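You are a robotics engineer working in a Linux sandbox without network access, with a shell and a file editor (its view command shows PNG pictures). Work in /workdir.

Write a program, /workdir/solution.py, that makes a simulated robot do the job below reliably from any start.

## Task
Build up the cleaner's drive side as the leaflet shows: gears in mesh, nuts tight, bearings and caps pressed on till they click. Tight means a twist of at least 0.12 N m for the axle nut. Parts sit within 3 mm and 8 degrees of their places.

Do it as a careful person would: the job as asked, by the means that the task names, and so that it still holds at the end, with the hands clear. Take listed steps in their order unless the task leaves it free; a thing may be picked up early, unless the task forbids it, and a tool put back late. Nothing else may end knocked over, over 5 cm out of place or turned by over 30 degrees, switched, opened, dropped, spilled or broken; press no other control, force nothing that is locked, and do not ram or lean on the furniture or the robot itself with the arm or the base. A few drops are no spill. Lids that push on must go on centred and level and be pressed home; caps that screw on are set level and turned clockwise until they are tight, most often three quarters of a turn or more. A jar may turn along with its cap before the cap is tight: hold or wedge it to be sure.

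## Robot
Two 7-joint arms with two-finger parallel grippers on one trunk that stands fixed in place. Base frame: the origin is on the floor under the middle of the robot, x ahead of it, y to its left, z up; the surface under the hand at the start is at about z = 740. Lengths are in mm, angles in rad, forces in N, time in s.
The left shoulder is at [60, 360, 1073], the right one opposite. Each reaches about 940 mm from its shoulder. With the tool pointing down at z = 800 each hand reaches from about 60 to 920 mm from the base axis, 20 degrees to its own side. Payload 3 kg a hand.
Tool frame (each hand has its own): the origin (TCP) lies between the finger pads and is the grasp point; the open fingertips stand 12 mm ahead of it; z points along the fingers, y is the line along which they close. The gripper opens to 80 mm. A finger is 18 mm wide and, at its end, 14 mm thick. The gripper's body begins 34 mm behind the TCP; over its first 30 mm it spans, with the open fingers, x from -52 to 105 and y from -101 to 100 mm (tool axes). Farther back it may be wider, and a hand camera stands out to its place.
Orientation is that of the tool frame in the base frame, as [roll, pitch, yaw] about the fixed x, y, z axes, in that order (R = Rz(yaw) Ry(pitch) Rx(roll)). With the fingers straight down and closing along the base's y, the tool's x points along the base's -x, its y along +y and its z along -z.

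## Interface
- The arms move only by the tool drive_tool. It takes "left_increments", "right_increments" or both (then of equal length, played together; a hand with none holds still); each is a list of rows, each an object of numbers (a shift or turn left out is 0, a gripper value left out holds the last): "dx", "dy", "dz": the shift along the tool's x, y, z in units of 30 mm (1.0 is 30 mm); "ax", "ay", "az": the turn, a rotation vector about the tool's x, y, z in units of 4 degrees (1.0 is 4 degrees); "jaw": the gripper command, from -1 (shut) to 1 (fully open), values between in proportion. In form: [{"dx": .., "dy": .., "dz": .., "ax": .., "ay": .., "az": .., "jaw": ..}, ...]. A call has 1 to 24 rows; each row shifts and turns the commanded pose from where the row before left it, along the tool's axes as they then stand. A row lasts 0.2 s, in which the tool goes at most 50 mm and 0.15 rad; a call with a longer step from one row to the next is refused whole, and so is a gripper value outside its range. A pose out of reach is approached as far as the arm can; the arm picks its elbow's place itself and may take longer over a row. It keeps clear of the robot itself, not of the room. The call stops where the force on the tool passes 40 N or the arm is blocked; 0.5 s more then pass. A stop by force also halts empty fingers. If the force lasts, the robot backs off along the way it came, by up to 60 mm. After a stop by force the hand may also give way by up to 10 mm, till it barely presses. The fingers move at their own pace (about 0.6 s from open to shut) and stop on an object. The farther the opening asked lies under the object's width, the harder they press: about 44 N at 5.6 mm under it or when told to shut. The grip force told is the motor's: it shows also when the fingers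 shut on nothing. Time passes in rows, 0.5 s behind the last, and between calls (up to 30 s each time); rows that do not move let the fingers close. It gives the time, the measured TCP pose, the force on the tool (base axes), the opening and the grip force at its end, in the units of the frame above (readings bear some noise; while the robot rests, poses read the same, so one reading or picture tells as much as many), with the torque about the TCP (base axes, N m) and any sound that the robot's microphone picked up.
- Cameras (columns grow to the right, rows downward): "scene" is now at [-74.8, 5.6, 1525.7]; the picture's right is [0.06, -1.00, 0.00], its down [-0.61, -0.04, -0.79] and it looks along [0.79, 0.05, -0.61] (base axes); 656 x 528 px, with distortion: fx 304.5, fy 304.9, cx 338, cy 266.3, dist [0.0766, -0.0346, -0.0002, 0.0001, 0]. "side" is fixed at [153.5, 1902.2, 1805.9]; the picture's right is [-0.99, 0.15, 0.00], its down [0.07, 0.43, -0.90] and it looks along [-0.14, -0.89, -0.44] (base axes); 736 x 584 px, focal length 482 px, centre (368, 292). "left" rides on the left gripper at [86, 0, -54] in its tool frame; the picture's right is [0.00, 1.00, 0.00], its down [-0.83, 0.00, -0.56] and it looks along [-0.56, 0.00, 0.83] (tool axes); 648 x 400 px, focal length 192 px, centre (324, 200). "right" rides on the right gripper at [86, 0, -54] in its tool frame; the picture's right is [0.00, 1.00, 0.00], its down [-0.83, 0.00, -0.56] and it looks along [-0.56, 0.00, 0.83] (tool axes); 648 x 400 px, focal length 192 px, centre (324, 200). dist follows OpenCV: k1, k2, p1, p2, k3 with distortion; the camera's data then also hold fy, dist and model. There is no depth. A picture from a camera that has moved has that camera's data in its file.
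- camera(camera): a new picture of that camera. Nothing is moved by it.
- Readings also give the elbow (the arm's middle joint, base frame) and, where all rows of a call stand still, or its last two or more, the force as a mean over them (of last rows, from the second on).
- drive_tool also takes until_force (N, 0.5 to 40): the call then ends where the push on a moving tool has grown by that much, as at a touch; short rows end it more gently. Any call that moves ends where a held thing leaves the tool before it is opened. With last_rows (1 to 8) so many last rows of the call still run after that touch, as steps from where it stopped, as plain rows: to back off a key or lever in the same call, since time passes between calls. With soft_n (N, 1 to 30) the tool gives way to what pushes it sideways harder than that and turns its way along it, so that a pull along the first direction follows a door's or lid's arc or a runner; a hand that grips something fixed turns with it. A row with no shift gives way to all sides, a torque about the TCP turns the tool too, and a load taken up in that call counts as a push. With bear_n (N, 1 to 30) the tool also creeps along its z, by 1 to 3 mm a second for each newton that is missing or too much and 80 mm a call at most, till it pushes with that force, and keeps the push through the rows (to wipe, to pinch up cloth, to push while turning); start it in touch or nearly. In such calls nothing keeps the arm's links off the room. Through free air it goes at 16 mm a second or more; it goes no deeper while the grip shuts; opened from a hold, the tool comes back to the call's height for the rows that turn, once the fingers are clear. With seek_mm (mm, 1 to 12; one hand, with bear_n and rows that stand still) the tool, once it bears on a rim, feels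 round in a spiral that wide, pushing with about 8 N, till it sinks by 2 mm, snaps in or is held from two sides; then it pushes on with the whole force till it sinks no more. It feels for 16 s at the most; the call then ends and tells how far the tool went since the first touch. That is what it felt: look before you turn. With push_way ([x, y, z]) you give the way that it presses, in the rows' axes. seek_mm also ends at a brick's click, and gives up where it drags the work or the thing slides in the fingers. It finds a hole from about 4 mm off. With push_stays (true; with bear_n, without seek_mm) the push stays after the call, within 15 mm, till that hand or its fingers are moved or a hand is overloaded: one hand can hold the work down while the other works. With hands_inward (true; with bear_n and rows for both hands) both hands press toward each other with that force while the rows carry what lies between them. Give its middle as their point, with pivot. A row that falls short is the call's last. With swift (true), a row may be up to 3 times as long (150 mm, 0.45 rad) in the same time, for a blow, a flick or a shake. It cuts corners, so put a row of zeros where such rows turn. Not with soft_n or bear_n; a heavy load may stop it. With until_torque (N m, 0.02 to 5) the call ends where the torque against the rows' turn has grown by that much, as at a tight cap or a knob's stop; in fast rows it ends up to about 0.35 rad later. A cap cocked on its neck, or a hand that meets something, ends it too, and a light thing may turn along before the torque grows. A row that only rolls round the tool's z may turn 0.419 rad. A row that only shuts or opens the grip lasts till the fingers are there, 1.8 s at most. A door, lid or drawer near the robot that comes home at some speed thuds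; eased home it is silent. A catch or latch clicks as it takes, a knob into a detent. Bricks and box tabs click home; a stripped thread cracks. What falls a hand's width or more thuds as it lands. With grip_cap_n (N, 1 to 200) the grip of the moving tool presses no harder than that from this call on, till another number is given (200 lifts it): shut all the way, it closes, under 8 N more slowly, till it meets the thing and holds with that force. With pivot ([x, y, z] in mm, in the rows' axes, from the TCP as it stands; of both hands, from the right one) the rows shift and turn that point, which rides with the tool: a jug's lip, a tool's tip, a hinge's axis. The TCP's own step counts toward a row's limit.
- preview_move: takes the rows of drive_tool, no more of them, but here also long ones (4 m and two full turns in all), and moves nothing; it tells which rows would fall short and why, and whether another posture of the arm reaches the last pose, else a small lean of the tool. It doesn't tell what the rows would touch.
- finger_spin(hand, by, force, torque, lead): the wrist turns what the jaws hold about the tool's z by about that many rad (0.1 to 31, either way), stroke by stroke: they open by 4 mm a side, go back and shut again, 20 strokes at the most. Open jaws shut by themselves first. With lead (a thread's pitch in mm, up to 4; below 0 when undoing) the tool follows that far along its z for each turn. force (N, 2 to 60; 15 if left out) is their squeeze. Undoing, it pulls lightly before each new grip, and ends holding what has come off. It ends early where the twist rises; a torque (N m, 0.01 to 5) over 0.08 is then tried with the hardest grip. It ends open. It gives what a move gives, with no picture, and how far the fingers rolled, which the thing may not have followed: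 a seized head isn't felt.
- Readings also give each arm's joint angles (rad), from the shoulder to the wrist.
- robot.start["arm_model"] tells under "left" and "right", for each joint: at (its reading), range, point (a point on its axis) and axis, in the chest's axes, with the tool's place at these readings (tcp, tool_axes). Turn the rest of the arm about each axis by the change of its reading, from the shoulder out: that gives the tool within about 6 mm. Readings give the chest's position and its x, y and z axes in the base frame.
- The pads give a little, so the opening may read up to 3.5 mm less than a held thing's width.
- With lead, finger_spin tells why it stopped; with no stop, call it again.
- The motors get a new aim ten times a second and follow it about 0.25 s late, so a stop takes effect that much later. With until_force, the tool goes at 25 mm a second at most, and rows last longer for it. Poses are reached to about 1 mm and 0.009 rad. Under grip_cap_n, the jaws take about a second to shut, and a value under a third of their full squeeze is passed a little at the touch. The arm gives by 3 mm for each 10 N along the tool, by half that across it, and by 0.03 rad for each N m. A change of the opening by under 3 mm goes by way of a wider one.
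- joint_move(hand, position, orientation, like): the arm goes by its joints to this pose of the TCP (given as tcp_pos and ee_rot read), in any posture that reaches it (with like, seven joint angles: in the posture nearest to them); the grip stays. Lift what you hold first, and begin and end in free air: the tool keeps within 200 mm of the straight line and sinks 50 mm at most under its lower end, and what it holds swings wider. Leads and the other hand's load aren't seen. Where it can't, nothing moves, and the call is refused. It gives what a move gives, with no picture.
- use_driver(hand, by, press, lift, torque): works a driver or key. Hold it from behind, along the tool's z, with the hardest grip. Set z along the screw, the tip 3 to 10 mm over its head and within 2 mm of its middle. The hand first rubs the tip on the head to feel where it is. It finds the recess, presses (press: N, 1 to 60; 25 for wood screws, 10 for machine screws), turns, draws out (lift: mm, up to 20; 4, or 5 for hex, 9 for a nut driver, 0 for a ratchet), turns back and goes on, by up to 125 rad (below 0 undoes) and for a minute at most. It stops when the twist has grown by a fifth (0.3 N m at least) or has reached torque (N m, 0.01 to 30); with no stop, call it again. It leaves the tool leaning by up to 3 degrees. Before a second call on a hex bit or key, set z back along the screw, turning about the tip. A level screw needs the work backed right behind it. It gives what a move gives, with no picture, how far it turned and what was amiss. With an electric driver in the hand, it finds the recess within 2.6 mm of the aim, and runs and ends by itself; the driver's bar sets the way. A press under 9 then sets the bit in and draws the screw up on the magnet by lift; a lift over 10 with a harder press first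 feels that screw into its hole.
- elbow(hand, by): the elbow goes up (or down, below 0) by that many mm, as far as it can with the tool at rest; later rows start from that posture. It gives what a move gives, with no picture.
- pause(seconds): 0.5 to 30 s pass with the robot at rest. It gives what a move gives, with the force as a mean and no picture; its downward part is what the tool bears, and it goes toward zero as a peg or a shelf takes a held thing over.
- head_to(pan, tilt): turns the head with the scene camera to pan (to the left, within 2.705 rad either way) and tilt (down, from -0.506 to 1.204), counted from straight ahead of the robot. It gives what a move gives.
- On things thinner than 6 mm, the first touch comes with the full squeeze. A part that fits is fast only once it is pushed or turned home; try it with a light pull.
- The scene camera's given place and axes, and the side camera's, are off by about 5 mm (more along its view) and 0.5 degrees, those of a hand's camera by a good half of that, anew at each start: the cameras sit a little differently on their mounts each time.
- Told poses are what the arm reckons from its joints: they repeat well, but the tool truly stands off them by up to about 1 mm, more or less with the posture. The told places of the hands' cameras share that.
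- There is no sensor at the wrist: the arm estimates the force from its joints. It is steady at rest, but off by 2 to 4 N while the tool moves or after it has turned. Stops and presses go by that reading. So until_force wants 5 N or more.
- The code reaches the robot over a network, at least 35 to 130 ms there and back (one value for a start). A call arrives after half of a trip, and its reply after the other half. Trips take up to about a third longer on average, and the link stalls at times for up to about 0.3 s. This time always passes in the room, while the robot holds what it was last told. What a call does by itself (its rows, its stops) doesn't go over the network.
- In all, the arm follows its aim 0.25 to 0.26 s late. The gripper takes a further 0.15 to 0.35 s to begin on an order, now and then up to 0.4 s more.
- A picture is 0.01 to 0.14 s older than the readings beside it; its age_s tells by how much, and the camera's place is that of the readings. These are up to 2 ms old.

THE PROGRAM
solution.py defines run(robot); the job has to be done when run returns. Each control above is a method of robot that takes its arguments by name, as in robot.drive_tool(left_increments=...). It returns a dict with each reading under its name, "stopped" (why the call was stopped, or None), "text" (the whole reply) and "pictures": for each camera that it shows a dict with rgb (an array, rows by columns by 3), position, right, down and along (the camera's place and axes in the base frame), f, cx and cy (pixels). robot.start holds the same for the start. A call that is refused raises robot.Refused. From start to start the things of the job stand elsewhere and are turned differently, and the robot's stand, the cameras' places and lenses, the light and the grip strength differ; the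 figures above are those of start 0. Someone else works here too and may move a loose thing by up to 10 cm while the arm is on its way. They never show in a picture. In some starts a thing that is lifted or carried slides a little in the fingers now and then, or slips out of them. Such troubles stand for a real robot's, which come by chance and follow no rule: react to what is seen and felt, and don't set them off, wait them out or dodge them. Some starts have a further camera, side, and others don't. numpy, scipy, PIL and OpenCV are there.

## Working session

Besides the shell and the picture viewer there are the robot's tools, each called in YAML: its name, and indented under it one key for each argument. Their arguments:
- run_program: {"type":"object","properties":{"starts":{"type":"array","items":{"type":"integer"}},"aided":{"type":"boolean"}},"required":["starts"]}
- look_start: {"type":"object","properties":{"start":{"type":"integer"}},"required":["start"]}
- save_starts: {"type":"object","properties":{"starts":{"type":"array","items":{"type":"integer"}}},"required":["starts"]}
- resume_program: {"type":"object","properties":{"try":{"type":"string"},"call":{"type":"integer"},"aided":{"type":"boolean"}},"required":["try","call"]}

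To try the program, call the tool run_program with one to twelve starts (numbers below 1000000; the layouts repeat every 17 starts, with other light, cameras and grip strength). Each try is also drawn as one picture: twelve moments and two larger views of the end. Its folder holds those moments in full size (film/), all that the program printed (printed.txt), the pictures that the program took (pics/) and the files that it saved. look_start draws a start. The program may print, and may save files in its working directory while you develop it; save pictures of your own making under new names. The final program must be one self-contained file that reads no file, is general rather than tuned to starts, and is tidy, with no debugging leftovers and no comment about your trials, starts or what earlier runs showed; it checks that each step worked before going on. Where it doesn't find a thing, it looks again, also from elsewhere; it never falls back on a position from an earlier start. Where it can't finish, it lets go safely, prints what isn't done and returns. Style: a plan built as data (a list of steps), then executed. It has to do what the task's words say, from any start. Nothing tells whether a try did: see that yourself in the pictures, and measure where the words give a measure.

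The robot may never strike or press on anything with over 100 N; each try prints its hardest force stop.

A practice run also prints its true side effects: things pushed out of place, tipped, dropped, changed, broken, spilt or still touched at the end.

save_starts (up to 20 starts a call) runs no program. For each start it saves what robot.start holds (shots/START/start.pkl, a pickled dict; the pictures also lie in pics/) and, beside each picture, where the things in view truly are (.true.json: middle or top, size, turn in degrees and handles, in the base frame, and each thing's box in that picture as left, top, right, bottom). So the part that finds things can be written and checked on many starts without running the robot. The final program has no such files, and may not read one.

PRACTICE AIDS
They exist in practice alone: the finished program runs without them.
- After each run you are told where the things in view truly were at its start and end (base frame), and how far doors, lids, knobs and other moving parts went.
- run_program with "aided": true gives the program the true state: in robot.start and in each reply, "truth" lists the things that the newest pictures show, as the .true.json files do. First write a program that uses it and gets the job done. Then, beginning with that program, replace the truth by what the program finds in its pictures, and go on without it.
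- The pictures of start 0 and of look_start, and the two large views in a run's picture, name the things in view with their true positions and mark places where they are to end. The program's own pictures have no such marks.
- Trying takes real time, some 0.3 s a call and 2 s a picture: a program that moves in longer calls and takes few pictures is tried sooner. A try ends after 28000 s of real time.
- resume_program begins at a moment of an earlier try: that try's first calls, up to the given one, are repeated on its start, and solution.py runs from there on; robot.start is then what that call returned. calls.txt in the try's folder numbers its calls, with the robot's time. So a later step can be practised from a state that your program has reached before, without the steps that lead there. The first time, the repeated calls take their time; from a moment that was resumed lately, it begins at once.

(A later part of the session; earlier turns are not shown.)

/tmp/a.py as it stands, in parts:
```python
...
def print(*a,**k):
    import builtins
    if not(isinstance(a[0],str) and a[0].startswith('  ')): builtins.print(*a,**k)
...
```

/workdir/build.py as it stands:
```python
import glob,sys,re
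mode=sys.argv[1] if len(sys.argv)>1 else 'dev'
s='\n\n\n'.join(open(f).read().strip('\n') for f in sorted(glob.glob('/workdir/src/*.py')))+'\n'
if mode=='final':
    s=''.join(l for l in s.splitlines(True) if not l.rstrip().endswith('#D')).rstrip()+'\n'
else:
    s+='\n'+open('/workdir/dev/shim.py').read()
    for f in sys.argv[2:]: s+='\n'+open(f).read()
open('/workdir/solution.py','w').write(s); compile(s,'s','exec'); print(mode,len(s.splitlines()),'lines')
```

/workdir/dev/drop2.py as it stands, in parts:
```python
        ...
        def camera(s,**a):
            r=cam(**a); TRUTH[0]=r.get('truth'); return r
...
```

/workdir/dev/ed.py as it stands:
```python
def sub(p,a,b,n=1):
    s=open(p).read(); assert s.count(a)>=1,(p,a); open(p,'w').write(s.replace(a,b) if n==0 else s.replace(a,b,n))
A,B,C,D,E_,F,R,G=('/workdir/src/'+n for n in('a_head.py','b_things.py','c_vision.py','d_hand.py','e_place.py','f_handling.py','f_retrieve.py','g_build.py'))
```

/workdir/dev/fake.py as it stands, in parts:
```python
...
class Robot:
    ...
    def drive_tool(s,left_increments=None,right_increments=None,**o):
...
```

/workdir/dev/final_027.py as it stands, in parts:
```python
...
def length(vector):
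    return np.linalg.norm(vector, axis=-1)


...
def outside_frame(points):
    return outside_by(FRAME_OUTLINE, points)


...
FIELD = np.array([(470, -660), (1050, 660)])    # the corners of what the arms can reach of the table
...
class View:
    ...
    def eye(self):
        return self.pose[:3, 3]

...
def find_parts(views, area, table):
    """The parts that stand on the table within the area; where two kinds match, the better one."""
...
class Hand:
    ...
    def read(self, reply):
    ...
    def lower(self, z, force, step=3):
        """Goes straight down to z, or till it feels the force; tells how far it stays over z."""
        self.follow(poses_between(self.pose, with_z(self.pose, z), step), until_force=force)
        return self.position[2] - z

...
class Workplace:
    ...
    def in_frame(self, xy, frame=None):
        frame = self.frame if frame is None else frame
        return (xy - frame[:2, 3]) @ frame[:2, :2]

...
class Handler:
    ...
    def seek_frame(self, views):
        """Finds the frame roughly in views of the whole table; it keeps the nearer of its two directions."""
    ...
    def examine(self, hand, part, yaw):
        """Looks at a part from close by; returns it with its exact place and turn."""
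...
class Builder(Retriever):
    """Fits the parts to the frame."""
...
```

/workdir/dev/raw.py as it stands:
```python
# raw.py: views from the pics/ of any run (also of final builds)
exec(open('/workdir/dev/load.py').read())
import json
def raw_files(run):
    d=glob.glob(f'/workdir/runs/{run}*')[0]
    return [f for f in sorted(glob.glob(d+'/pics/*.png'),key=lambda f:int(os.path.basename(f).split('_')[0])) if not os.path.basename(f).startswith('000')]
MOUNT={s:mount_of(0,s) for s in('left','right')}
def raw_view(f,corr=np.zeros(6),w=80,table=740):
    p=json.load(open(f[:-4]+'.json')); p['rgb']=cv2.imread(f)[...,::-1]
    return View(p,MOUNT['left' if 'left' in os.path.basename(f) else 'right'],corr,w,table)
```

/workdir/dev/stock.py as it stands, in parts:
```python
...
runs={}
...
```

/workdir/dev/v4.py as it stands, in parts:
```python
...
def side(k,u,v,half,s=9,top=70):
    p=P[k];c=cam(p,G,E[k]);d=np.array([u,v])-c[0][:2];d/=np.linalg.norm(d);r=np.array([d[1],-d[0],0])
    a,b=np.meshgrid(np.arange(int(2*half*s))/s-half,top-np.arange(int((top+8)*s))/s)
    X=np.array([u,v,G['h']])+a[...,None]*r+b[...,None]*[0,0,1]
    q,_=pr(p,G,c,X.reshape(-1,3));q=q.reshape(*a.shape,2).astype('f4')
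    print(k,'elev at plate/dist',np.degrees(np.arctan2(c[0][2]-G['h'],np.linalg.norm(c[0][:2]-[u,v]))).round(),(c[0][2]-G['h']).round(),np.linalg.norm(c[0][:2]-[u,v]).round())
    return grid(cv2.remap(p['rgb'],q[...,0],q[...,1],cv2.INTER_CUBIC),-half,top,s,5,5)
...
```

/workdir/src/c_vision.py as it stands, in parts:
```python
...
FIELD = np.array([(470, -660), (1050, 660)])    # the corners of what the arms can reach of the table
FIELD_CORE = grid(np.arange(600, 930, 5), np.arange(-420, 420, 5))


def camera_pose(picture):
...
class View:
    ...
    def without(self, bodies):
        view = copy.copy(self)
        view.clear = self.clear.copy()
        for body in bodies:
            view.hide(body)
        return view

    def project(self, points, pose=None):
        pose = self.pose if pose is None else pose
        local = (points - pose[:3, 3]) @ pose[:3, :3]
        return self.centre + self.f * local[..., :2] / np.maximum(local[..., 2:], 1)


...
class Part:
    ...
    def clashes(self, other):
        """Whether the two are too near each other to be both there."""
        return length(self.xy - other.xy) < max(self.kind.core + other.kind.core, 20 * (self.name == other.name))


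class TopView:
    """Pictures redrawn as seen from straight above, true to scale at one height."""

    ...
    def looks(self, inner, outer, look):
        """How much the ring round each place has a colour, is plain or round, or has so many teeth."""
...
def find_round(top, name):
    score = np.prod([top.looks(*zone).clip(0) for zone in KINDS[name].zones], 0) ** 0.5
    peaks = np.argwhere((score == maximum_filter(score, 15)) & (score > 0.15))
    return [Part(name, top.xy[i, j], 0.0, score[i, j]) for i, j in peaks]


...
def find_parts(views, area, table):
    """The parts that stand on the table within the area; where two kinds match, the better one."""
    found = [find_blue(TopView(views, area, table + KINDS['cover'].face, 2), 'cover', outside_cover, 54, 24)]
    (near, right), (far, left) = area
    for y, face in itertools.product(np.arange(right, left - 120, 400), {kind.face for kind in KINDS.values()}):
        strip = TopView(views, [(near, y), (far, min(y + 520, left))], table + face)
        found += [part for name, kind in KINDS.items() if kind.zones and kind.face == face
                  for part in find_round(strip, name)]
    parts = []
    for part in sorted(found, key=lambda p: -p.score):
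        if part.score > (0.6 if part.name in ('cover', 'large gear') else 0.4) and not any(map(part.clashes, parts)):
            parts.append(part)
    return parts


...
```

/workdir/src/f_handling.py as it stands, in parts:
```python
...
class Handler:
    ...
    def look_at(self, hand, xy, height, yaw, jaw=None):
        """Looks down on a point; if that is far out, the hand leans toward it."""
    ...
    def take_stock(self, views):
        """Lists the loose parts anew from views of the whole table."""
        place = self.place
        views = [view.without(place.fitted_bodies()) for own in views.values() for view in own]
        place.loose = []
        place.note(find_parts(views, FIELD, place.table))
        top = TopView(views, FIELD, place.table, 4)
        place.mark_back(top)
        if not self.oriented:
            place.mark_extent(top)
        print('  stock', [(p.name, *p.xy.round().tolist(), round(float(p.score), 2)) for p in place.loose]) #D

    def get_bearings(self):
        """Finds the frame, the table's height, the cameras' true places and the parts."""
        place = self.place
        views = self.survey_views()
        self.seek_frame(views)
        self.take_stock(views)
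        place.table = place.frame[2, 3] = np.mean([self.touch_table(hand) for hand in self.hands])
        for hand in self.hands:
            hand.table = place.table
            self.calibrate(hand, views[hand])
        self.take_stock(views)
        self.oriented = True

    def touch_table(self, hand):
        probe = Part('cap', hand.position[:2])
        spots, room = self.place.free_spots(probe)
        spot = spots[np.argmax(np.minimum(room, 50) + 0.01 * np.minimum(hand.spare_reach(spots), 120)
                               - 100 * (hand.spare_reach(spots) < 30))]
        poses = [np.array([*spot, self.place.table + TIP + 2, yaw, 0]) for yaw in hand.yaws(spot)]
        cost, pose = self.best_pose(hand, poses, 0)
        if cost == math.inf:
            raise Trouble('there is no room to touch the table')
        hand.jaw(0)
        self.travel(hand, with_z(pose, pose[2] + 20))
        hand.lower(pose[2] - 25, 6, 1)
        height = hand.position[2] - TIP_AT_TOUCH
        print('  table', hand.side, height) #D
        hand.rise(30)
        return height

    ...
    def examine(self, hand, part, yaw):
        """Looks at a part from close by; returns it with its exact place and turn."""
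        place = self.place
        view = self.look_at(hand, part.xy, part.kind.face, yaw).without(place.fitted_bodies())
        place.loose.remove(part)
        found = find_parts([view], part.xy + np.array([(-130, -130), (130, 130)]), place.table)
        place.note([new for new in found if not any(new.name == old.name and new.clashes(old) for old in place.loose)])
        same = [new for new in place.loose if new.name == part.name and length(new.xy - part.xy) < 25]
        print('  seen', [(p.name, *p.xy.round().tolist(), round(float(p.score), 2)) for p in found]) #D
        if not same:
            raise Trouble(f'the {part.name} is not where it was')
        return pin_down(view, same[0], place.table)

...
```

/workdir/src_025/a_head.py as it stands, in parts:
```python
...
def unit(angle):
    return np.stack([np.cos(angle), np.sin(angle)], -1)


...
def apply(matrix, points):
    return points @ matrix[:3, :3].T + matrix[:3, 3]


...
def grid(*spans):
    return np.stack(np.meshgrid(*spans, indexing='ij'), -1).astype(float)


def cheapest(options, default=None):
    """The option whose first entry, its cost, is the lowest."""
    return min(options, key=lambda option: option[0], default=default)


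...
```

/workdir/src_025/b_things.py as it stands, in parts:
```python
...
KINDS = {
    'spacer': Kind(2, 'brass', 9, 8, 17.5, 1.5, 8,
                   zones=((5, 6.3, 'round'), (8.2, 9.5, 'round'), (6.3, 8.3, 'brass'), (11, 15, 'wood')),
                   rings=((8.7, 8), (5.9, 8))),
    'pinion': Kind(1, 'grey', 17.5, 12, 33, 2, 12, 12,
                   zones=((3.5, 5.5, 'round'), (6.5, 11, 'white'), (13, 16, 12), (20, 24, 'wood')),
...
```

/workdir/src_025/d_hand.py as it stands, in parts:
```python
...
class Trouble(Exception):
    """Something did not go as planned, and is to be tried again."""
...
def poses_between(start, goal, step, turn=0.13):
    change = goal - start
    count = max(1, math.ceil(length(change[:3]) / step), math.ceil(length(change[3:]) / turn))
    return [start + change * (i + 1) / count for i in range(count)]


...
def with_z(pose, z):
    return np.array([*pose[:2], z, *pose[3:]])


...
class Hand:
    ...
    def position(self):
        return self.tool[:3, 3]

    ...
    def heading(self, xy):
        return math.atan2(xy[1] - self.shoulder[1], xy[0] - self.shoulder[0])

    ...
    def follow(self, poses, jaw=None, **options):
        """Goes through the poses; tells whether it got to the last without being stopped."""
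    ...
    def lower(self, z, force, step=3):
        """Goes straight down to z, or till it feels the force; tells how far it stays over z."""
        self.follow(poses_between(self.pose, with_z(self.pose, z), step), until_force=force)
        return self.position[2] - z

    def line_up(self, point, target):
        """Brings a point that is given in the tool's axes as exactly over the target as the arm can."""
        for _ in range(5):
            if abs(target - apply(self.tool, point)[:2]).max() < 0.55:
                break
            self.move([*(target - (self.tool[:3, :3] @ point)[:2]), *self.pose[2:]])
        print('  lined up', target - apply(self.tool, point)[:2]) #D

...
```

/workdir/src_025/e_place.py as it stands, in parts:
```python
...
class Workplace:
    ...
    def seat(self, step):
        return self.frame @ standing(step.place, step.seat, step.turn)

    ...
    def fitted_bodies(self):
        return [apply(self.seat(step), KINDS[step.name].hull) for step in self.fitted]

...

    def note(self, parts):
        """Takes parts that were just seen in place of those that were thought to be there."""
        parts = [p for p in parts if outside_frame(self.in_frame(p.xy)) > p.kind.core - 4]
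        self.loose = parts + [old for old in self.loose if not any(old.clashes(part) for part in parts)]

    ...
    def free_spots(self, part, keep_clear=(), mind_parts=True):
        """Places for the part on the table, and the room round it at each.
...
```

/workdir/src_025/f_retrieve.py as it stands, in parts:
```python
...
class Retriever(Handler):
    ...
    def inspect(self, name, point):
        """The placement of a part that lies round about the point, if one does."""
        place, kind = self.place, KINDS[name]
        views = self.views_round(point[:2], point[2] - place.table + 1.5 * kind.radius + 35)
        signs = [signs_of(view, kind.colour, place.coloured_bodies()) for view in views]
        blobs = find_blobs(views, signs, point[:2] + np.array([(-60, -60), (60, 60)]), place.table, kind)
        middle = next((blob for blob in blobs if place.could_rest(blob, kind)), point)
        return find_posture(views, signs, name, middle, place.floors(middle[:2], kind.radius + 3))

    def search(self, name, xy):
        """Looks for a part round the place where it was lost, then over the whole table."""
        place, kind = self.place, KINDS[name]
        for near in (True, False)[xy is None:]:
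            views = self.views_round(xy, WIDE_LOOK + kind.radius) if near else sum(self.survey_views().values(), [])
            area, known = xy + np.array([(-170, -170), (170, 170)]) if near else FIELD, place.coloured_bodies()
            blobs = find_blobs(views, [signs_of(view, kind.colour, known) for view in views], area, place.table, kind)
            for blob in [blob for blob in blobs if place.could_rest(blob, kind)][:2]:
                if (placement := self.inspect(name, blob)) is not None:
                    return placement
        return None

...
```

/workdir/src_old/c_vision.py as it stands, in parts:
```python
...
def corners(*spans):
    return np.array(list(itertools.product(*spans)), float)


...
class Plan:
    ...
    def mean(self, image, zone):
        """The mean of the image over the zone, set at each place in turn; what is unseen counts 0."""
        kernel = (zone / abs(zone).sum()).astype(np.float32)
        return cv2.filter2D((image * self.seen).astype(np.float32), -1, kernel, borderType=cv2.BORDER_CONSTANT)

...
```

```bash
cd /workdir; sed -n 20,36p runs/028_start508/calls.txt | tr '\n' ';'; cat > solution.py <<'E'
def run(robot):
    keys = ('clock', 'left_tcp_pos', 'left_ee_rot', 'left_wrist_force', 'right_tcp_pos', 'right_ee_rot', 'right_wrist_force', 'right_joint angles', 'right_elbow', 'stopped')
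    print([robot.start[k] for k in keys])
    for c in ('scene', 'right', 'left', 'side'):
        robot.camera(camera=c)
E
```

```text
20 42.5 s camera;21 45.3 s drive_tool;22 45.3 s camera;23 55.4 s drive_tool;24 60.8 s drive_tool;25 63.2 s drive_tool;26 67.2 s drive_tool;27 69.5 s drive_tool;28 70.7 s drive_tool;29 72.1 s drive_tool;30 76.1 s drive_tool;31 80.2 s drive_tool;32 85.7 s drive_tool;33 86.8 s drive_tool;34 91.0 s drive_tool;35 96.5 s drive_tool;36 98.6 s drive_tool;
```

resume_program:
  try: "028_start508"
  call: 32
  aided: false

```text
start 508: the program ran to its end; ended at 86 s after 4 calls; force stops 0; side effects: none; picture: runs/030_start508/film.png
truly, at the start (base frame, mm): cleaner side frame middle [795.0, -82.0, 776.0], turned -90.0 degrees; white pinion middle [545.0, -65.0, 746.0], turned 33.0 degrees; large idler gear middle [635.0, -206.0, 746.0], turned -112.0 degrees; small idler gear middle [557.0, -172.0, 746.0], turned -172.0 degrees; axle spacer middle [680.0, 176.0, 744.0], turned -32.0 degrees; drive wheel middle [944.0, 253.0, 761.0], turned 66.0 degrees; bumper roller middle [783.0, 262.0, 749.0], turned 33.0 degrees; axle spacer middle [901.0, -121.0, 744.0], turned 132.0 degrees; drive wheel middle [872.0, -370.0, 761.0], turned -61.0 degrees; bumper roller middle [691.0, -348.0, 749.0], turned 100.0 degrees; gear cover middle [642.0, -68.0, 751.0], turned -103.0 degrees; sealed bearing middle [786.0, 420.0, 744.0], turned -37.0 degrees; axle nut middle [740.0, 187.0, 747.0], turned -4.0 degrees; sealed bearing middle [595.0, -479.0, 744.0], turned 66.0 degrees; axle nut middle [713.0, -469.0, 747.0], turned 41.0 degrees; push cap middle [540.0, -405.0, 746.0], turned 71.0 degrees
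truly, at the end (base frame, mm): cleaner side frame middle [795.0, -82.0, 776.0], turned -90.0 degrees; white pinion middle [571.0, -91.0, 746.0], turned 33.0 degrees; large idler gear middle [635.0, -206.0, 746.0], turned -112.0 degrees; small idler gear middle [557.0, -172.0, 746.0], turned -172.0 degrees; axle spacer middle [680.0, 176.0, 744.0], turned -32.0 degrees; drive wheel middle [944.0, 253.0, 761.0], turned 66.0 degrees; bumper roller middle [783.0, 262.0, 749.0], turned 33.0 degrees; axle spacer middle [901.0, -121.0, 744.0], turned 132.0 degrees; drive wheel middle [872.0, -370.0, 761.0], turned -61.0 degrees; gear cover middle [642.0, -68.0, 751.0], turned -103.0 degrees; sealed bearing middle [786.0, 420.0, 744.0], turned -37.0 degrees; axle nut middle [740.0, 187.0, 747.0], turned -4.0 degrees; sealed bearing middle [595.0, -479.0, 744.0], turned 66.0 degrees; push cap middle [540.0, -405.0, 746.0], turned 71.0 degrees; push cap middle [680.0, 316.0, 746.0], turned -101.0 degrees; push cap middle [856.0, 240.0, 746.0], turned 158.0 degrees
[85.7, [477.4, 430.2, 1019.7], [-3.138, -0.002, -3.138], [-0.1, -1.6, 0.2], [539.0, 19.4, 752.7], [3.14, -0.001, 3.138], [-0.2, 0.5, 1.3], [0.724, 0.712, -0.052, 1.937, 0.079, 0.496, 0.62], [264.0, -185.0, 1257.8], "stopped in row 24 (right hand): the force on the tool changed by as much as was asked; the commanded pose now lies on the row's line, as far along as the tool got"]
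```

```bash
cd /workdir; cat > solution.py <<'E'
def run(robot):
    keys = ('clock', 'left_tcp_pos', 'left_ee_rot', 'left_wrist_force', 'left_joint angles', 'left_elbow', 'stopped')
    print([robot.start[k] for k in keys])
    robot.camera(camera='left')
    r = robot.pause(seconds=1)
    print([r[k] for k in keys])
    for i in range(2):
        r = robot.drive_tool(left_increments=[{'dz': 1 / 30}] * 20, until_force=6)
        print([r[k] for k in keys])
E
```

```text
(no output)
```

resume_program:
  try: "028_start508"
  call: 27
  aided: false

```text
start 508: the program ran to its end; ended at 77 s after 4 calls; force stops 0; side effects: none; picture: runs/031_start508/film.png
truly, at the start (base frame, mm): cleaner side frame middle [795.0, -82.0, 776.0], turned -90.0 degrees; white pinion middle [545.0, -65.0, 746.0], turned 33.0 degrees; large idler gear middle [635.0, -206.0, 746.0], turned -112.0 degrees; small idler gear middle [557.0, -172.0, 746.0], turned -172.0 degrees; axle spacer middle [680.0, 176.0, 744.0], turned -32.0 degrees; drive wheel middle [944.0, 253.0, 761.0], turned 66.0 degrees; bumper roller middle [783.0, 262.0, 749.0], turned 33.0 degrees; axle spacer middle [901.0, -121.0, 744.0], turned 132.0 degrees; drive wheel middle [872.0, -370.0, 761.0], turned -61.0 degrees; bumper roller middle [691.0, -348.0, 749.0], turned 100.0 degrees; gear cover middle [642.0, -68.0, 751.0], turned -103.0 degrees; sealed bearing middle [786.0, 420.0, 744.0], turned -37.0 degrees; axle nut middle [740.0, 187.0, 747.0], turned -4.0 degrees; sealed bearing middle [595.0, -479.0, 744.0], turned 66.0 degrees; axle nut middle [713.0, -469.0, 747.0], turned 41.0 degrees; push cap middle [540.0, -405.0, 746.0], turned 71.0 degrees
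truly, at the end (base frame, mm): cleaner side frame middle [795.0, -82.0, 776.0], turned -90.0 degrees; white pinion middle [545.0, -65.0, 746.0], turned 33.0 degrees; large idler gear middle [635.0, -206.0, 746.0], turned -112.0 degrees; small idler gear middle [557.0, -172.0, 746.0], turned -172.0 degrees; axle spacer middle [680.0, 176.0, 744.0], turned -32.0 degrees; drive wheel middle [944.0, 253.0, 761.0], turned 66.0 degrees; bumper roller middle [783.0, 262.0, 749.0], turned 33.0 degrees; drive wheel middle [872.0, -370.0, 761.0], turned -61.0 degrees; bumper roller middle [691.0, -348.0, 749.0], turned 100.0 degrees; gear cover middle [642.0, -68.0, 751.0], turned -103.0 degrees; sealed bearing middle [786.0, 420.0, 744.0], turned -37.0 degrees; axle nut middle [740.0, 187.0, 747.0], turned -4.0 degrees; sealed bearing middle [595.0, -479.0, 744.0], turned 66.0 degrees; axle nut middle [713.0, -469.0, 747.0], turned 41.0 degrees; push cap middle [540.0, -405.0, 746.0], turned 71.0 degrees; push cap middle [680.0, 316.0, 746.0], turned -101.0 degrees
[69.5, [540.4, 20.1, 766.6], [3.142, 0.002, 3.138], [0.1, -3.4, 1.7], [0.696, 0.635, -0.073, 2.04, 0.096, 0.469, 0.548], [259.0, 201.9, 1279.1], "stopped in row 9 (left hand): the force on the tool changed by as much as was asked; the commanded pose now lies on the row's line, as far along as the tool got"]
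[71.1, [540.4, 20.1, 766.7], [3.142, 0.002, 3.138], [0.0, -4.1, 2.1], [0.696, 0.635, -0.073, 2.04, 0.096, 0.469, 0.548], [259.0, 201.9, 1279.1], None]
[75.4, [539.8, 20.0, 752.2], [3.142, 0.0, 3.138], [-0.4, 1.5, 1.2], [0.693, 0.668, -0.07, 2.028, 0.098, 0.447, 0.546], [264.1, 198.0, 1270.0], "stopped in row 18 (left hand): the force on the tool changed by as much as was asked; the commanded pose now lies on the row's line, as far along as the tool got"]
[76.6, [539.8, 20.0, 752.2], [3.142, 0.0, 3.138], [0.5, 0.0, 0.3], [0.693, 0.668, -0.07, 2.028, 0.098, 0.447, 0.546], [264.1, 198.0, 1270.0], "stopped in row 3 (left hand): the force on the tool changed by as much as was asked; the commanded pose now lies on the row's line, as far along as the tool got"]
```

```bash
cd /workdir; cp dev/final_027.py solution.py
cat > /tmp/b.py <<'E'
exec(open('/workdir/dev/stock.py').read().split("def one")[0])
def one(s):
    cv2.setNumThreads(1)
    V=[raw_view(f) for f in raw_files(runs[s])[:8]]
    class R: start=pickle.load(open(f'/workdir/shots/{s%17}/start.pkl','rb'))
    b=Builder(R); views={b.hands[0]:V[:4],b.hands[1]:V[4:]}; b.seek_frame(views); P=b.place
    out=[]
    for i,v in enumerate(V):
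        area=np.clip(v.eye[:2]+np.array([(-300,-300),(300,300)]),*FIELD)
        out+=[(p.name,p.xy,float(p.score),i,float(length(p.xy-v.eye[:2]))) for p in find_parts([v],area,740) if outside_frame(P.in_frame(p.xy))>p.kind.core-4]
    return s,out
if __name__=='__main__':
    with Pool(2) as P: res=P.map(one,list(runs))
    pickle.dump(res,open('/tmp/single.pkl','wb'))
E
time timeout 570 python3 /tmp/b.py
```

```text
real	8m34.919s
user	15m18.911s
sys	0m6.413s
```

```bash
cd /workdir; cat > /tmp/c.py <<'E'
import pickle,numpy as np,collections
S={s:L for s,L,_ in pickle.load(open('/tmp/stock.pkl','rb'))}; O=dict(pickle.load(open('/tmp/single.pkl','rb')))
ref={}
for s,L in S.items():
    if s not in(13,114,302,508): ref[s%17]=L
fp=[];mis=[];best=collections.defaultdict(list);err=[]
for s,out in O.items():
    R=ref.get(s%17)
    if R is None: print('no ref',s); continue
    for n,xy,x,i,d in out:
        near=min(R,key=lambda r:np.linalg.norm(r[1]-xy)); e=np.linalg.norm(near[1]-xy)
        if e<25 and near[0]==n: err.append(e)
        elif e<25: mis.append((round(x,2),s,n,near[0],int(d)))
        else: fp.append((round(x,2),s,n,xy.round().tolist(),near[0],int(e),int(d)))
    for n,xy,x in R:
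        b=max([q[2] for q in out if q[0]==n and np.linalg.norm(q[1]-xy)<25],default=0); best[n].append(b)
        if s in(13,114,302,508) and not any(m==n and np.linalg.norm(p-xy)<25 for m,p,_ in S[s]): print('missed',s,n,[(round(q[2],2),q[0],int(q[4])) for q in out if np.linalg.norm(q[1]-xy)<25])
print('false',len(fp),sorted(fp)[::-1][:14]); print('mistaken',len(mis),sorted(mis)[::-1][:14]); print('err',np.percentile(err,[50,90,99,100]).round(1))
for n in best: print(n,np.sort(best[n])[:6].round(2))
E
python3 /tmp/c.py; grep -h -A0 "^  seen" runs/02[0-5]*/log.txt | wc -l; python3 - <<'E'
import glob,re,collections,numpy as np,ast
sc=collections.defaultdict(list)
for f in glob.glob('/workdir/runs/02[0-5]*/log.txt'):
    L=open(f).read().split('\n')
    for i,l in enumerate(L[:-2]):
        if l.startswith('  seen') and L[i+1].startswith('  pinned'):
            m=re.match(r'  pinned (\D+) \[\s*(\S+)\s+(\S+?)\s*\]',L[i+1]); n=m[1]; xy=np.array([float(m[2]),float(m[3])])
            c=[p for p in ast.literal_eval(l[7:]) if p[0]==n and np.hypot(*(np.array(p[1:3])-xy))<10]
            if c: sc[n].append(c[0][3])
for n in sc: print(n,len(sc[n]),np.sort(sc[n])[:6])
E
```

```text
missed 13 roller [(0.88, 'roller', 197), (0.81, 'roller', 187)]
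missed 114 nut [(0.78, 'nut', 115), (0.72, 'nut', 112), (0.46, 'nut', 292), (0.57, 'nut', 310)]
missed 302 roller [(0.83, 'roller', 192), (0.79, 'roller', 179)]
missed 508 cover [(0.65, 'cover', 248), (0.72, 'cover', 169)]
false 2 [(0.59, 218, 'cap', [634.0, 186.0], 'cap', 25, 343), (0.5, 203, 'cap', [907.0, 303.0], 'cap', 26, 360)]
mistaken 2 [(0.56, 412, 'spacer', 'nut', 210), (0.41, 427, 'nut', 'bearing', 291)]
err [ 4.2  8.3 14.4 22.6]
pinion [0.93 0.93 0.94 0.94 0.94 0.94]
small gear [0.91 0.92 0.93 0.93 0.93 0.93]
large gear [0.93 0.93 0.93 0.94 0.94 0.94]
cover [0.72 0.87 0.88 0.88 0.88 0.89]
cap [0.77 0.81 0.81 0.81 0.82 0.83]
roller [0.72 0.79 0.81 0.82 0.82 0.83]
bearing [0.56 0.57 0.58 0.58 0.6  0.66]
spacer [0.66 0.68 0.68 0.7  0.7  0.71]
nut [0.55 0.57 0.61 0.61 0.63 0.63]
wheel [0.46 0.5  0.54 0.54 0.54 0.55]
1301
bearing 65 [0.62 0.64 0.64 0.65 0.67 0.7 ]
cap 117 [0.93 0.94 0.94 0.94 0.94 0.94]
spacer 73 [0.79 0.81 0.83 0.83 0.84 0.85]
pinion 47 [0.8  0.93 0.94 0.94 0.94 0.94]
small gear 38 [0.94 0.94 0.94 0.94 0.94 0.94]
large gear 45 [0.9  0.93 0.93 0.94 0.94 0.94]
wheel 93 [0.49 0.49 0.5  0.5  0.5  0.51]
roller 49 [0.73 0.74 0.84 0.85 0.86 0.88]
cover 39 [0.84 0.86 0.88 0.88 0.88 0.89]
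nut 79 [0.68 0.68 0.68 0.69 0.69 0.69]
```

```bash
cd /workdir; cat > /tmp/b.py <<'E'
exec(open('/workdir/dev/stock.py').read().split("def one")[0])
def one(s):
    cv2.setNumThreads(1)
    V=[raw_view(f) for f in raw_files(runs[s])[:8]]
    top=TopView(V,FIELD,773); W=sorted(find_round(top,'wheel'),key=lambda p:-p.score); out=[]
    for p in W:
        if not any(map(p.clashes,out)): out.append(p)
    p=out[1]; i,j=(p.xy-FIELD[0]).astype(int)
    return s,[round(float(p.score),2) for p in out],[round(float(top.looks(*z)[i,j]),2) for z in KINDS['wheel'].zones],p.xy.tolist()
if __name__=='__main__':
    with Pool(2) as P: res=P.map(one,list(runs))
    print(sorted(res,key=lambda r:r[1][1])[:8]); print(sorted([r[1][2] for r in res if len(r[1])>2])[::-1][:10])
    # what the close looks saw of the part that was reported
    for run,name in(('028_start509','wheel'),('028_start506','wheel'),('027_start500','small gear'),('027_start505','spacer')):
        seen=[]
        for f in raw_files(run)[18:]:
            v=raw_view(f); top=TopView([v],v.eye[:2]+np.array([(-170,-170),(170,170)]),740+KINDS[name].face)
            W=sorted(find_round(top,name),key=lambda p:-p.score)[:1]
            seen+=[(os.path.basename(f)[:3],*p.xy.round().astype(int).tolist(),round(float(p.score),2)) for p in W if p.score>0.3]
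        print(run,name,seen[:14])
E
time timeout 570 python3 /tmp/b.py
```

```text
[(112, [0.47, 0.41], [1.0, 0.42, 0.6, 0.68], [716.0, -219.0]), (203, [0.7, 0.42], [0.96, 0.51, 0.36, 1.0], [825.0, 355.0]), (416, [0.77, 0.42], [0.97, 0.42, 0.57, 0.75], [811.0, -231.0]), (218, [0.75, 0.44], [0.98, 0.44, 0.54, 0.84], [760.0, -318.0]), (302, [0.76, 0.46], [0.96, 0.57, 0.38, 0.99], [795.0, -415.0]), (504, [0.74, 0.49], [1.0, 0.5, 0.54, 0.88], [817.0, -239.0]), (433, [0.63, 0.5], [1.0, 0.56, 0.56, 0.8], [812.0, -231.0]), (501, [0.77, 0.52], [1.0, 0.56, 0.6, 0.82], [814.0, -229.0])]
[]
028_start509 wheel [('271', 842, -219, 0.69), ('274', 840, -224, 0.7), ('295', 824, 360, 0.48)]
028_start506 wheel [('138', 951, 360, 0.78), ('145', 923, 310, 0.72), ('148', 927, 309, 0.41), ('152', 925, 315, 0.76), ('154', 926, 317, 0.73), ('159', 928, 309, 0.64), ('161', 923, 312, 0.58), ('163', 923, 312, 0.76), ('277', 792, -414, 0.82), ('308', 652, 390, 0.72)]
027_start500 small gear [('093', 680, -93, 0.96), ('101', 592, -90, 0.49), ('103', 592, -90, 0.95), ('106', 592, -90, 0.97), ('108', 592, -90, 0.95), ('110', 596, -92, 0.92), ('113', 596, -90, 0.95), ('115', 594, -89, 0.96), ('117', 593, -91, 0.94), ('153', 592, -90, 0.32), ('155', 591, -91, 0.92), ('159', 591, -91, 0.92), ('180', 592, -92, 0.97), ('198', 593, -87, 0.96)]
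027_start505 spacer [('105', 710, 58, 0.9), ('113', 623, 35, 0.85), ('116', 625, 29, 0.86), ('118', 621, 27, 0.66), ('120', 622, 31, 0.39), ('125', 619, 31, 0.77), ('127', 620, 28, 0.71), ('129', 624, 30, 0.72), ('131', 623, 34, 0.84), ('137', 629, 32, 0.76), ('149', 621, 37, 0.89), ('167', 667, -398, 0.89), ('303', 730, -160, 0.43)]
real	1m44.148s
user	2m12.997s
sys	0m9.157s
```

```bash
cd /workdir; python3 - <<'E'
exec(open('/workdir/dev/ed.py').read())
sub(D,'''        """Goes straight down to z, or till it feels the force; tells how far it stays over z."""
        self.follow(poses_between(self.pose, with_z(self.pose, z), step), until_force=force)
        return self.position[2] - z
''','''        """Goes straight down to z, or till it feels the force; tells how far it stays over z.

        The force is only an estimate, so a touch counts once it is felt twice at one height.
        """
        felt_at = math.inf
        while not self.follow(poses_between(self.pose, with_z(self.pose, z), step), until_force=force):
            if self.position[2] > felt_at - 1:
                break
            felt_at = self.position[2]
        return self.position[2] - z
''')
sub(F,'''        place.table = place.frame[2, 3] = np.mean([self.touch_table(hand) for hand in self.hands])
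''','''        heights = [self.touch_table(hand) for hand in self.hands]
        if np.ptp(heights) > 3:
            raise Trouble('the hands felt the table at different heights')
        place.table = place.frame[2, 3] = np.mean(heights)
''')
sub(F,'''        probe = Part('cap', hand.position[:2])
        spots, room = self.place.free_spots(probe)
''','''        """The table's height, as a hand feels it on its own side."""
        spots, room = self.place.free_spots(Part('cap', hand.position[:2]), [lambda spots: hand.sign * spots[:, 1]])
''')
sub(F,'''        """Lists the loose parts anew from views of the whole table."""''','''        """Lists the loose parts anew from views of the whole table; if some are lacking, from each view alone too."""''')
sub(F,'''        place.loose = []
        place.note(find_parts(views, FIELD, place.table))
''','''        found = find_parts(views, FIELD, place.table)
        place.list_anew(found)
        if any(map(place.lacking, KINDS)):
            for view in views:
                found += find_parts([view], square(view.eye[:2], 260).clip(*FIELD), place.table)
            place.list_anew(found)
''')
sub(F,'''        """Looks at a part from close by; returns it with its exact place and turn."""
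        place = self.place
        view = self.look_at(hand, part.xy, part.kind.face, yaw).without(place.fitted_bodies())
        place.loose.remove(part)
        found = find_parts([view], part.xy + np.array([(-130, -130), (130, 130)]), place.table)
        place.note([new for new in found if not any(new.name == old.name and new.clashes(old) for old in place.loose)])
        same = [new for new in place.loose if new.name == part.name and length(new.xy - part.xy) < 25]
''','''        """Looks at a part from above, or from aside if glare hides it; returns it with its exact place and turn."""
        place = self.place
        for xy in (part.xy, part.xy - 60 * unit(hand.heading(part.xy))):
            view = self.look_at(hand, xy, part.kind.face, yaw).without(place.fitted_bodies())
            found = find_parts([view], square(part.xy, 130), place.table)
            if any(map(part.could_be, found)):
                break
        place.loose.remove(part)
        place.note([new for new in found if not any(new.name == old.name and new.clashes(old) for old in place.loose)])
        same = list(filter(part.could_be, place.loose))
''')
sub(C,'''        return length(self.xy - other.xy) < max(self.kind.core + other.kind.core, 20 * (self.name == other.name))
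''','''        return length(self.xy - other.xy) < max(self.kind.core + other.kind.core, 20 * (self.name == other.name))

    def could_be(self, other):
        return self.name == other.name and length(self.xy - other.xy) < 25
''')
sub(C,'''        if part.score > (0.6 if part.name in ('cover', 'large gear') else 0.4) and not any(map(part.clashes, parts)):''',
'''        if part.score > LEAST_SCORES.get(part.name, 0.4) and not any(map(part.clashes, parts)):''')
sub(C,'''FIELD_CORE = grid(np.arange(600, 930, 5), np.arange(-420, 420, 5))
''','''FIELD_CORE = grid(np.arange(600, 930, 5), np.arange(-420, 420, 5))
LEAST_SCORES = {'cover': 0.6, 'large gear': 0.6, 'wheel': 0.3}
''')
sub(A,'''def cheapest(''','''def square(middle, half):
    """An area, given by its two corners."""
    return middle + np.array([[-half], [half]])


def cheapest(''')
sub(R,"point[:2] + np.array([(-60, -60), (60, 60)])","square(point[:2], 60)")
sub(R,"xy + np.array([(-170, -170), (170, 170)]) if near","square(xy, 170) if near")
sub(E_,'''    def note(self, parts):
        """Takes parts that were just seen in place of those that were thought to be there."""
        parts = [p for p in parts if outside_frame(self.in_frame(p.xy)) > p.kind.core - 4]
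''','''    def beside_frame(self, part):
        return outside_frame(self.in_frame(part.xy)) > part.kind.core - 4

    def lacking(self, name):
        return sum(thing.name == name for thing in self.loose + self.fitted) < KINDS[name].count

    def list_anew(self, parts):
        """Takes the clearest of the parts that were seen for the loose ones."""
        self.loose = []
        for part in sorted(filter(self.beside_frame, parts), key=lambda part: -part.score):
            if self.lacking(part.name) and not any(map(part.clashes, self.loose)):
                self.loose.append(part)

    def note(self, parts):
        """Takes parts that were just seen in place of those that were thought to be there."""
        parts = list(filter(self.beside_frame, parts))
''')
E
grep -n "square" src/*.py | cut -c1-150; grep -nE '.{121,}' src/*.py | grep -v '#D$'; sed -n 1,200p dev/fake.py | grep -n "find_parts\|take_stock\|examine\|until_force" 
```

```text
src/a_head.py:90:def square(middle, half):
src/f_handling.py:110:                found += find_parts([view], square(view.eye[:2], 260).clip(*FIELD), place.table)
src/f_handling.py:207:            found = find_parts([view], square(part.xy, 130), place.table)
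src/f_retrieve.py:34:        blobs = find_blobs(views, signs, square(point[:2], 60), place.table, kind)
src/f_retrieve.py:43:            area, known = square(xy, 170) if near else FIELD, place.coloured_bodies()
src/g_build.py:205:        square = apply(self.place.seat(step), at_height(grid(span, span), KINDS['spacer'].height))
src/g_build.py:206:        share = colours(sample(view.tint, view.project(square)))['brass'].mean()
37:        if 'until_force' in o and abs(H.pose[4])>STEEP and W.frame is not None:
66:            if 'until_force' in o and not s.held[h] and s.w[h]<14:
78:    def take_stock(s,views):
85:    def examine(s,hand,part,yaw):
```

```bash
cd /workdir; python3 - <<'E'
exec(open('/workdir/dev/ed.py').read())
sub(G,"square = apply(self.place.seat(step)","patch = apply(self.place.seat(step)")
sub(G,"view.project(square)","view.project(patch)")
E
cat > /tmp/b.py <<'E'
exec(open('/workdir/dev/stock.py').read().split("if __name__")[0])
for s in (13,114,302,508,112):
    _,L,t=one(s); c=collections.Counter(n for n,_,_ in L)
    print(s,{n:c[n]-k.count for n,k in KINDS.items() if c[n]!=k.count},round(t,1),[(n,xy.tolist(),round(x,2)) for n,xy,x in L if n in('cover','nut')])
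E
python3 /tmp/b.py & timeout 550 python3 dev/fake.py 'range(0,17)' 2>&1 | cut -c1-170 | tail -24; wait
```

```text
13 {} 21.7 [('cover', [785.8, 371.1], 0.94), ('nut', [786.0, -265.0], 0.82), ('nut', [629.0, 25.899999999999977], 0.76)]
114 {} 22.6 [('cover', [620.0, -36.69999999999999], 0.89), ('nut', [729.0, -389.0], 0.78), ('nut', [667.0, 289.3], 0.71)]
302 {} 23.8 [('cover', [783.4, 374.1], 0.91), ('nut', [779.0, -265.0], 0.77), ('nut', [625.0, 27.400000000000006], 0.71)]
508 {} 23.6 [('nut', [743.0, 182.89999999999998], 0.82), ('nut', [718.0, -468.0], 0.78), ('cover', [644.0, -70.0], 0.72)]
112 {} 9.7 [('cover', [604.0, 30.0], 0.82), ('nut', [888.0, 342.0], 0.72), ('nut', [623.0, -326.0], 0.61)]
0 R The drive side is built up. picks 24 t 808 carry [25. 51. 84.] hits 0 [] [] 20 wrist [(-35, -7, 14)]
1 R The drive side is built up. picks 24 t 809 carry [25. 61. 84.] hits 0 [] [] 18 wrist [(-35, 4, 21)]
2 R The drive side is built up. picks 23 t 803 carry [25. 61. 84.] hits 1 [('bad put', 'small gear', array([ 560.  , -100.  ,  742.09]))] [] 16 wrist [(-44, -3, 14)]
3 R The drive side is built up. picks 24 t 812 carry [25. 55. 84.] hits 0 [] [] 17 wrist []
4 R The drive side is built up. picks 21 t 760 carry [25. 61. 84.] hits 0 [] [] 15 wrist []
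5 R The drive side is built up. picks 27 t 939 carry [25. 46. 82.] hits 0 [] [] 19 wrist []
6 R The drive side is built up. picks 23 t 816 carry [25. 61. 84.] hits 0 [] [] 16 wrist []
7 R The drive side is built up. picks 21 t 767 carry [25. 63. 84.] hits 0 [] [] 15 wrist []
8 R The drive side is built up. picks 26 t 875 carry [25. 56. 84.] hits 1 [('bad put', 'cover', array([ 600.  , -120.  ,  746.32]))] [] 24 wrist [(-44, -18, 17), (-40, 17
9 R The drive side is built up. picks 21 t 784 carry [25. 51. 84.] hits 0 [] [] 11 wrist []
10 R The drive side is built up. picks 22 t 789 carry [25. 56. 84.] hits 0 [] [] 12 wrist [(-35, 3, 13)]
11 R The drive side is built up. picks 21 t 777 carry [25. 51. 84.] hits 0 [] [] 12 wrist [(-44, -3, 14), (-44, -7, 19)]
12 R The drive side is built up. picks 25 t 851 carry [25. 50. 84.] hits 0 [] [] 11 wrist []
13 R The drive side is built up. picks 21 t 780 carry [25. 63. 84.] hits 1 [('bad put', 'wheel', array([670.  , 370.  , 744.78]))] [] 10 wrist []
14 R The drive side is built up. picks 25 t 858 carry [25. 61. 84.] hits 0 [] [] 11 wrist [(-35, 0, 24)]
15 R The drive side is built up. picks 23 t 789 carry [25. 49. 82.] hits 1 [('bad put', 'wheel', array([620.  , 130.  , 744.78]))] [] 10 wrist [(-35, -4, 18)]
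16 R The drive side is built up. picks 23 t 826 carry [25. 56. 84.] hits 0 [] [] 11 wrist []
```

```bash
cd /workdir; python3 build.py dev
```

```text
dev 2157 lines
```

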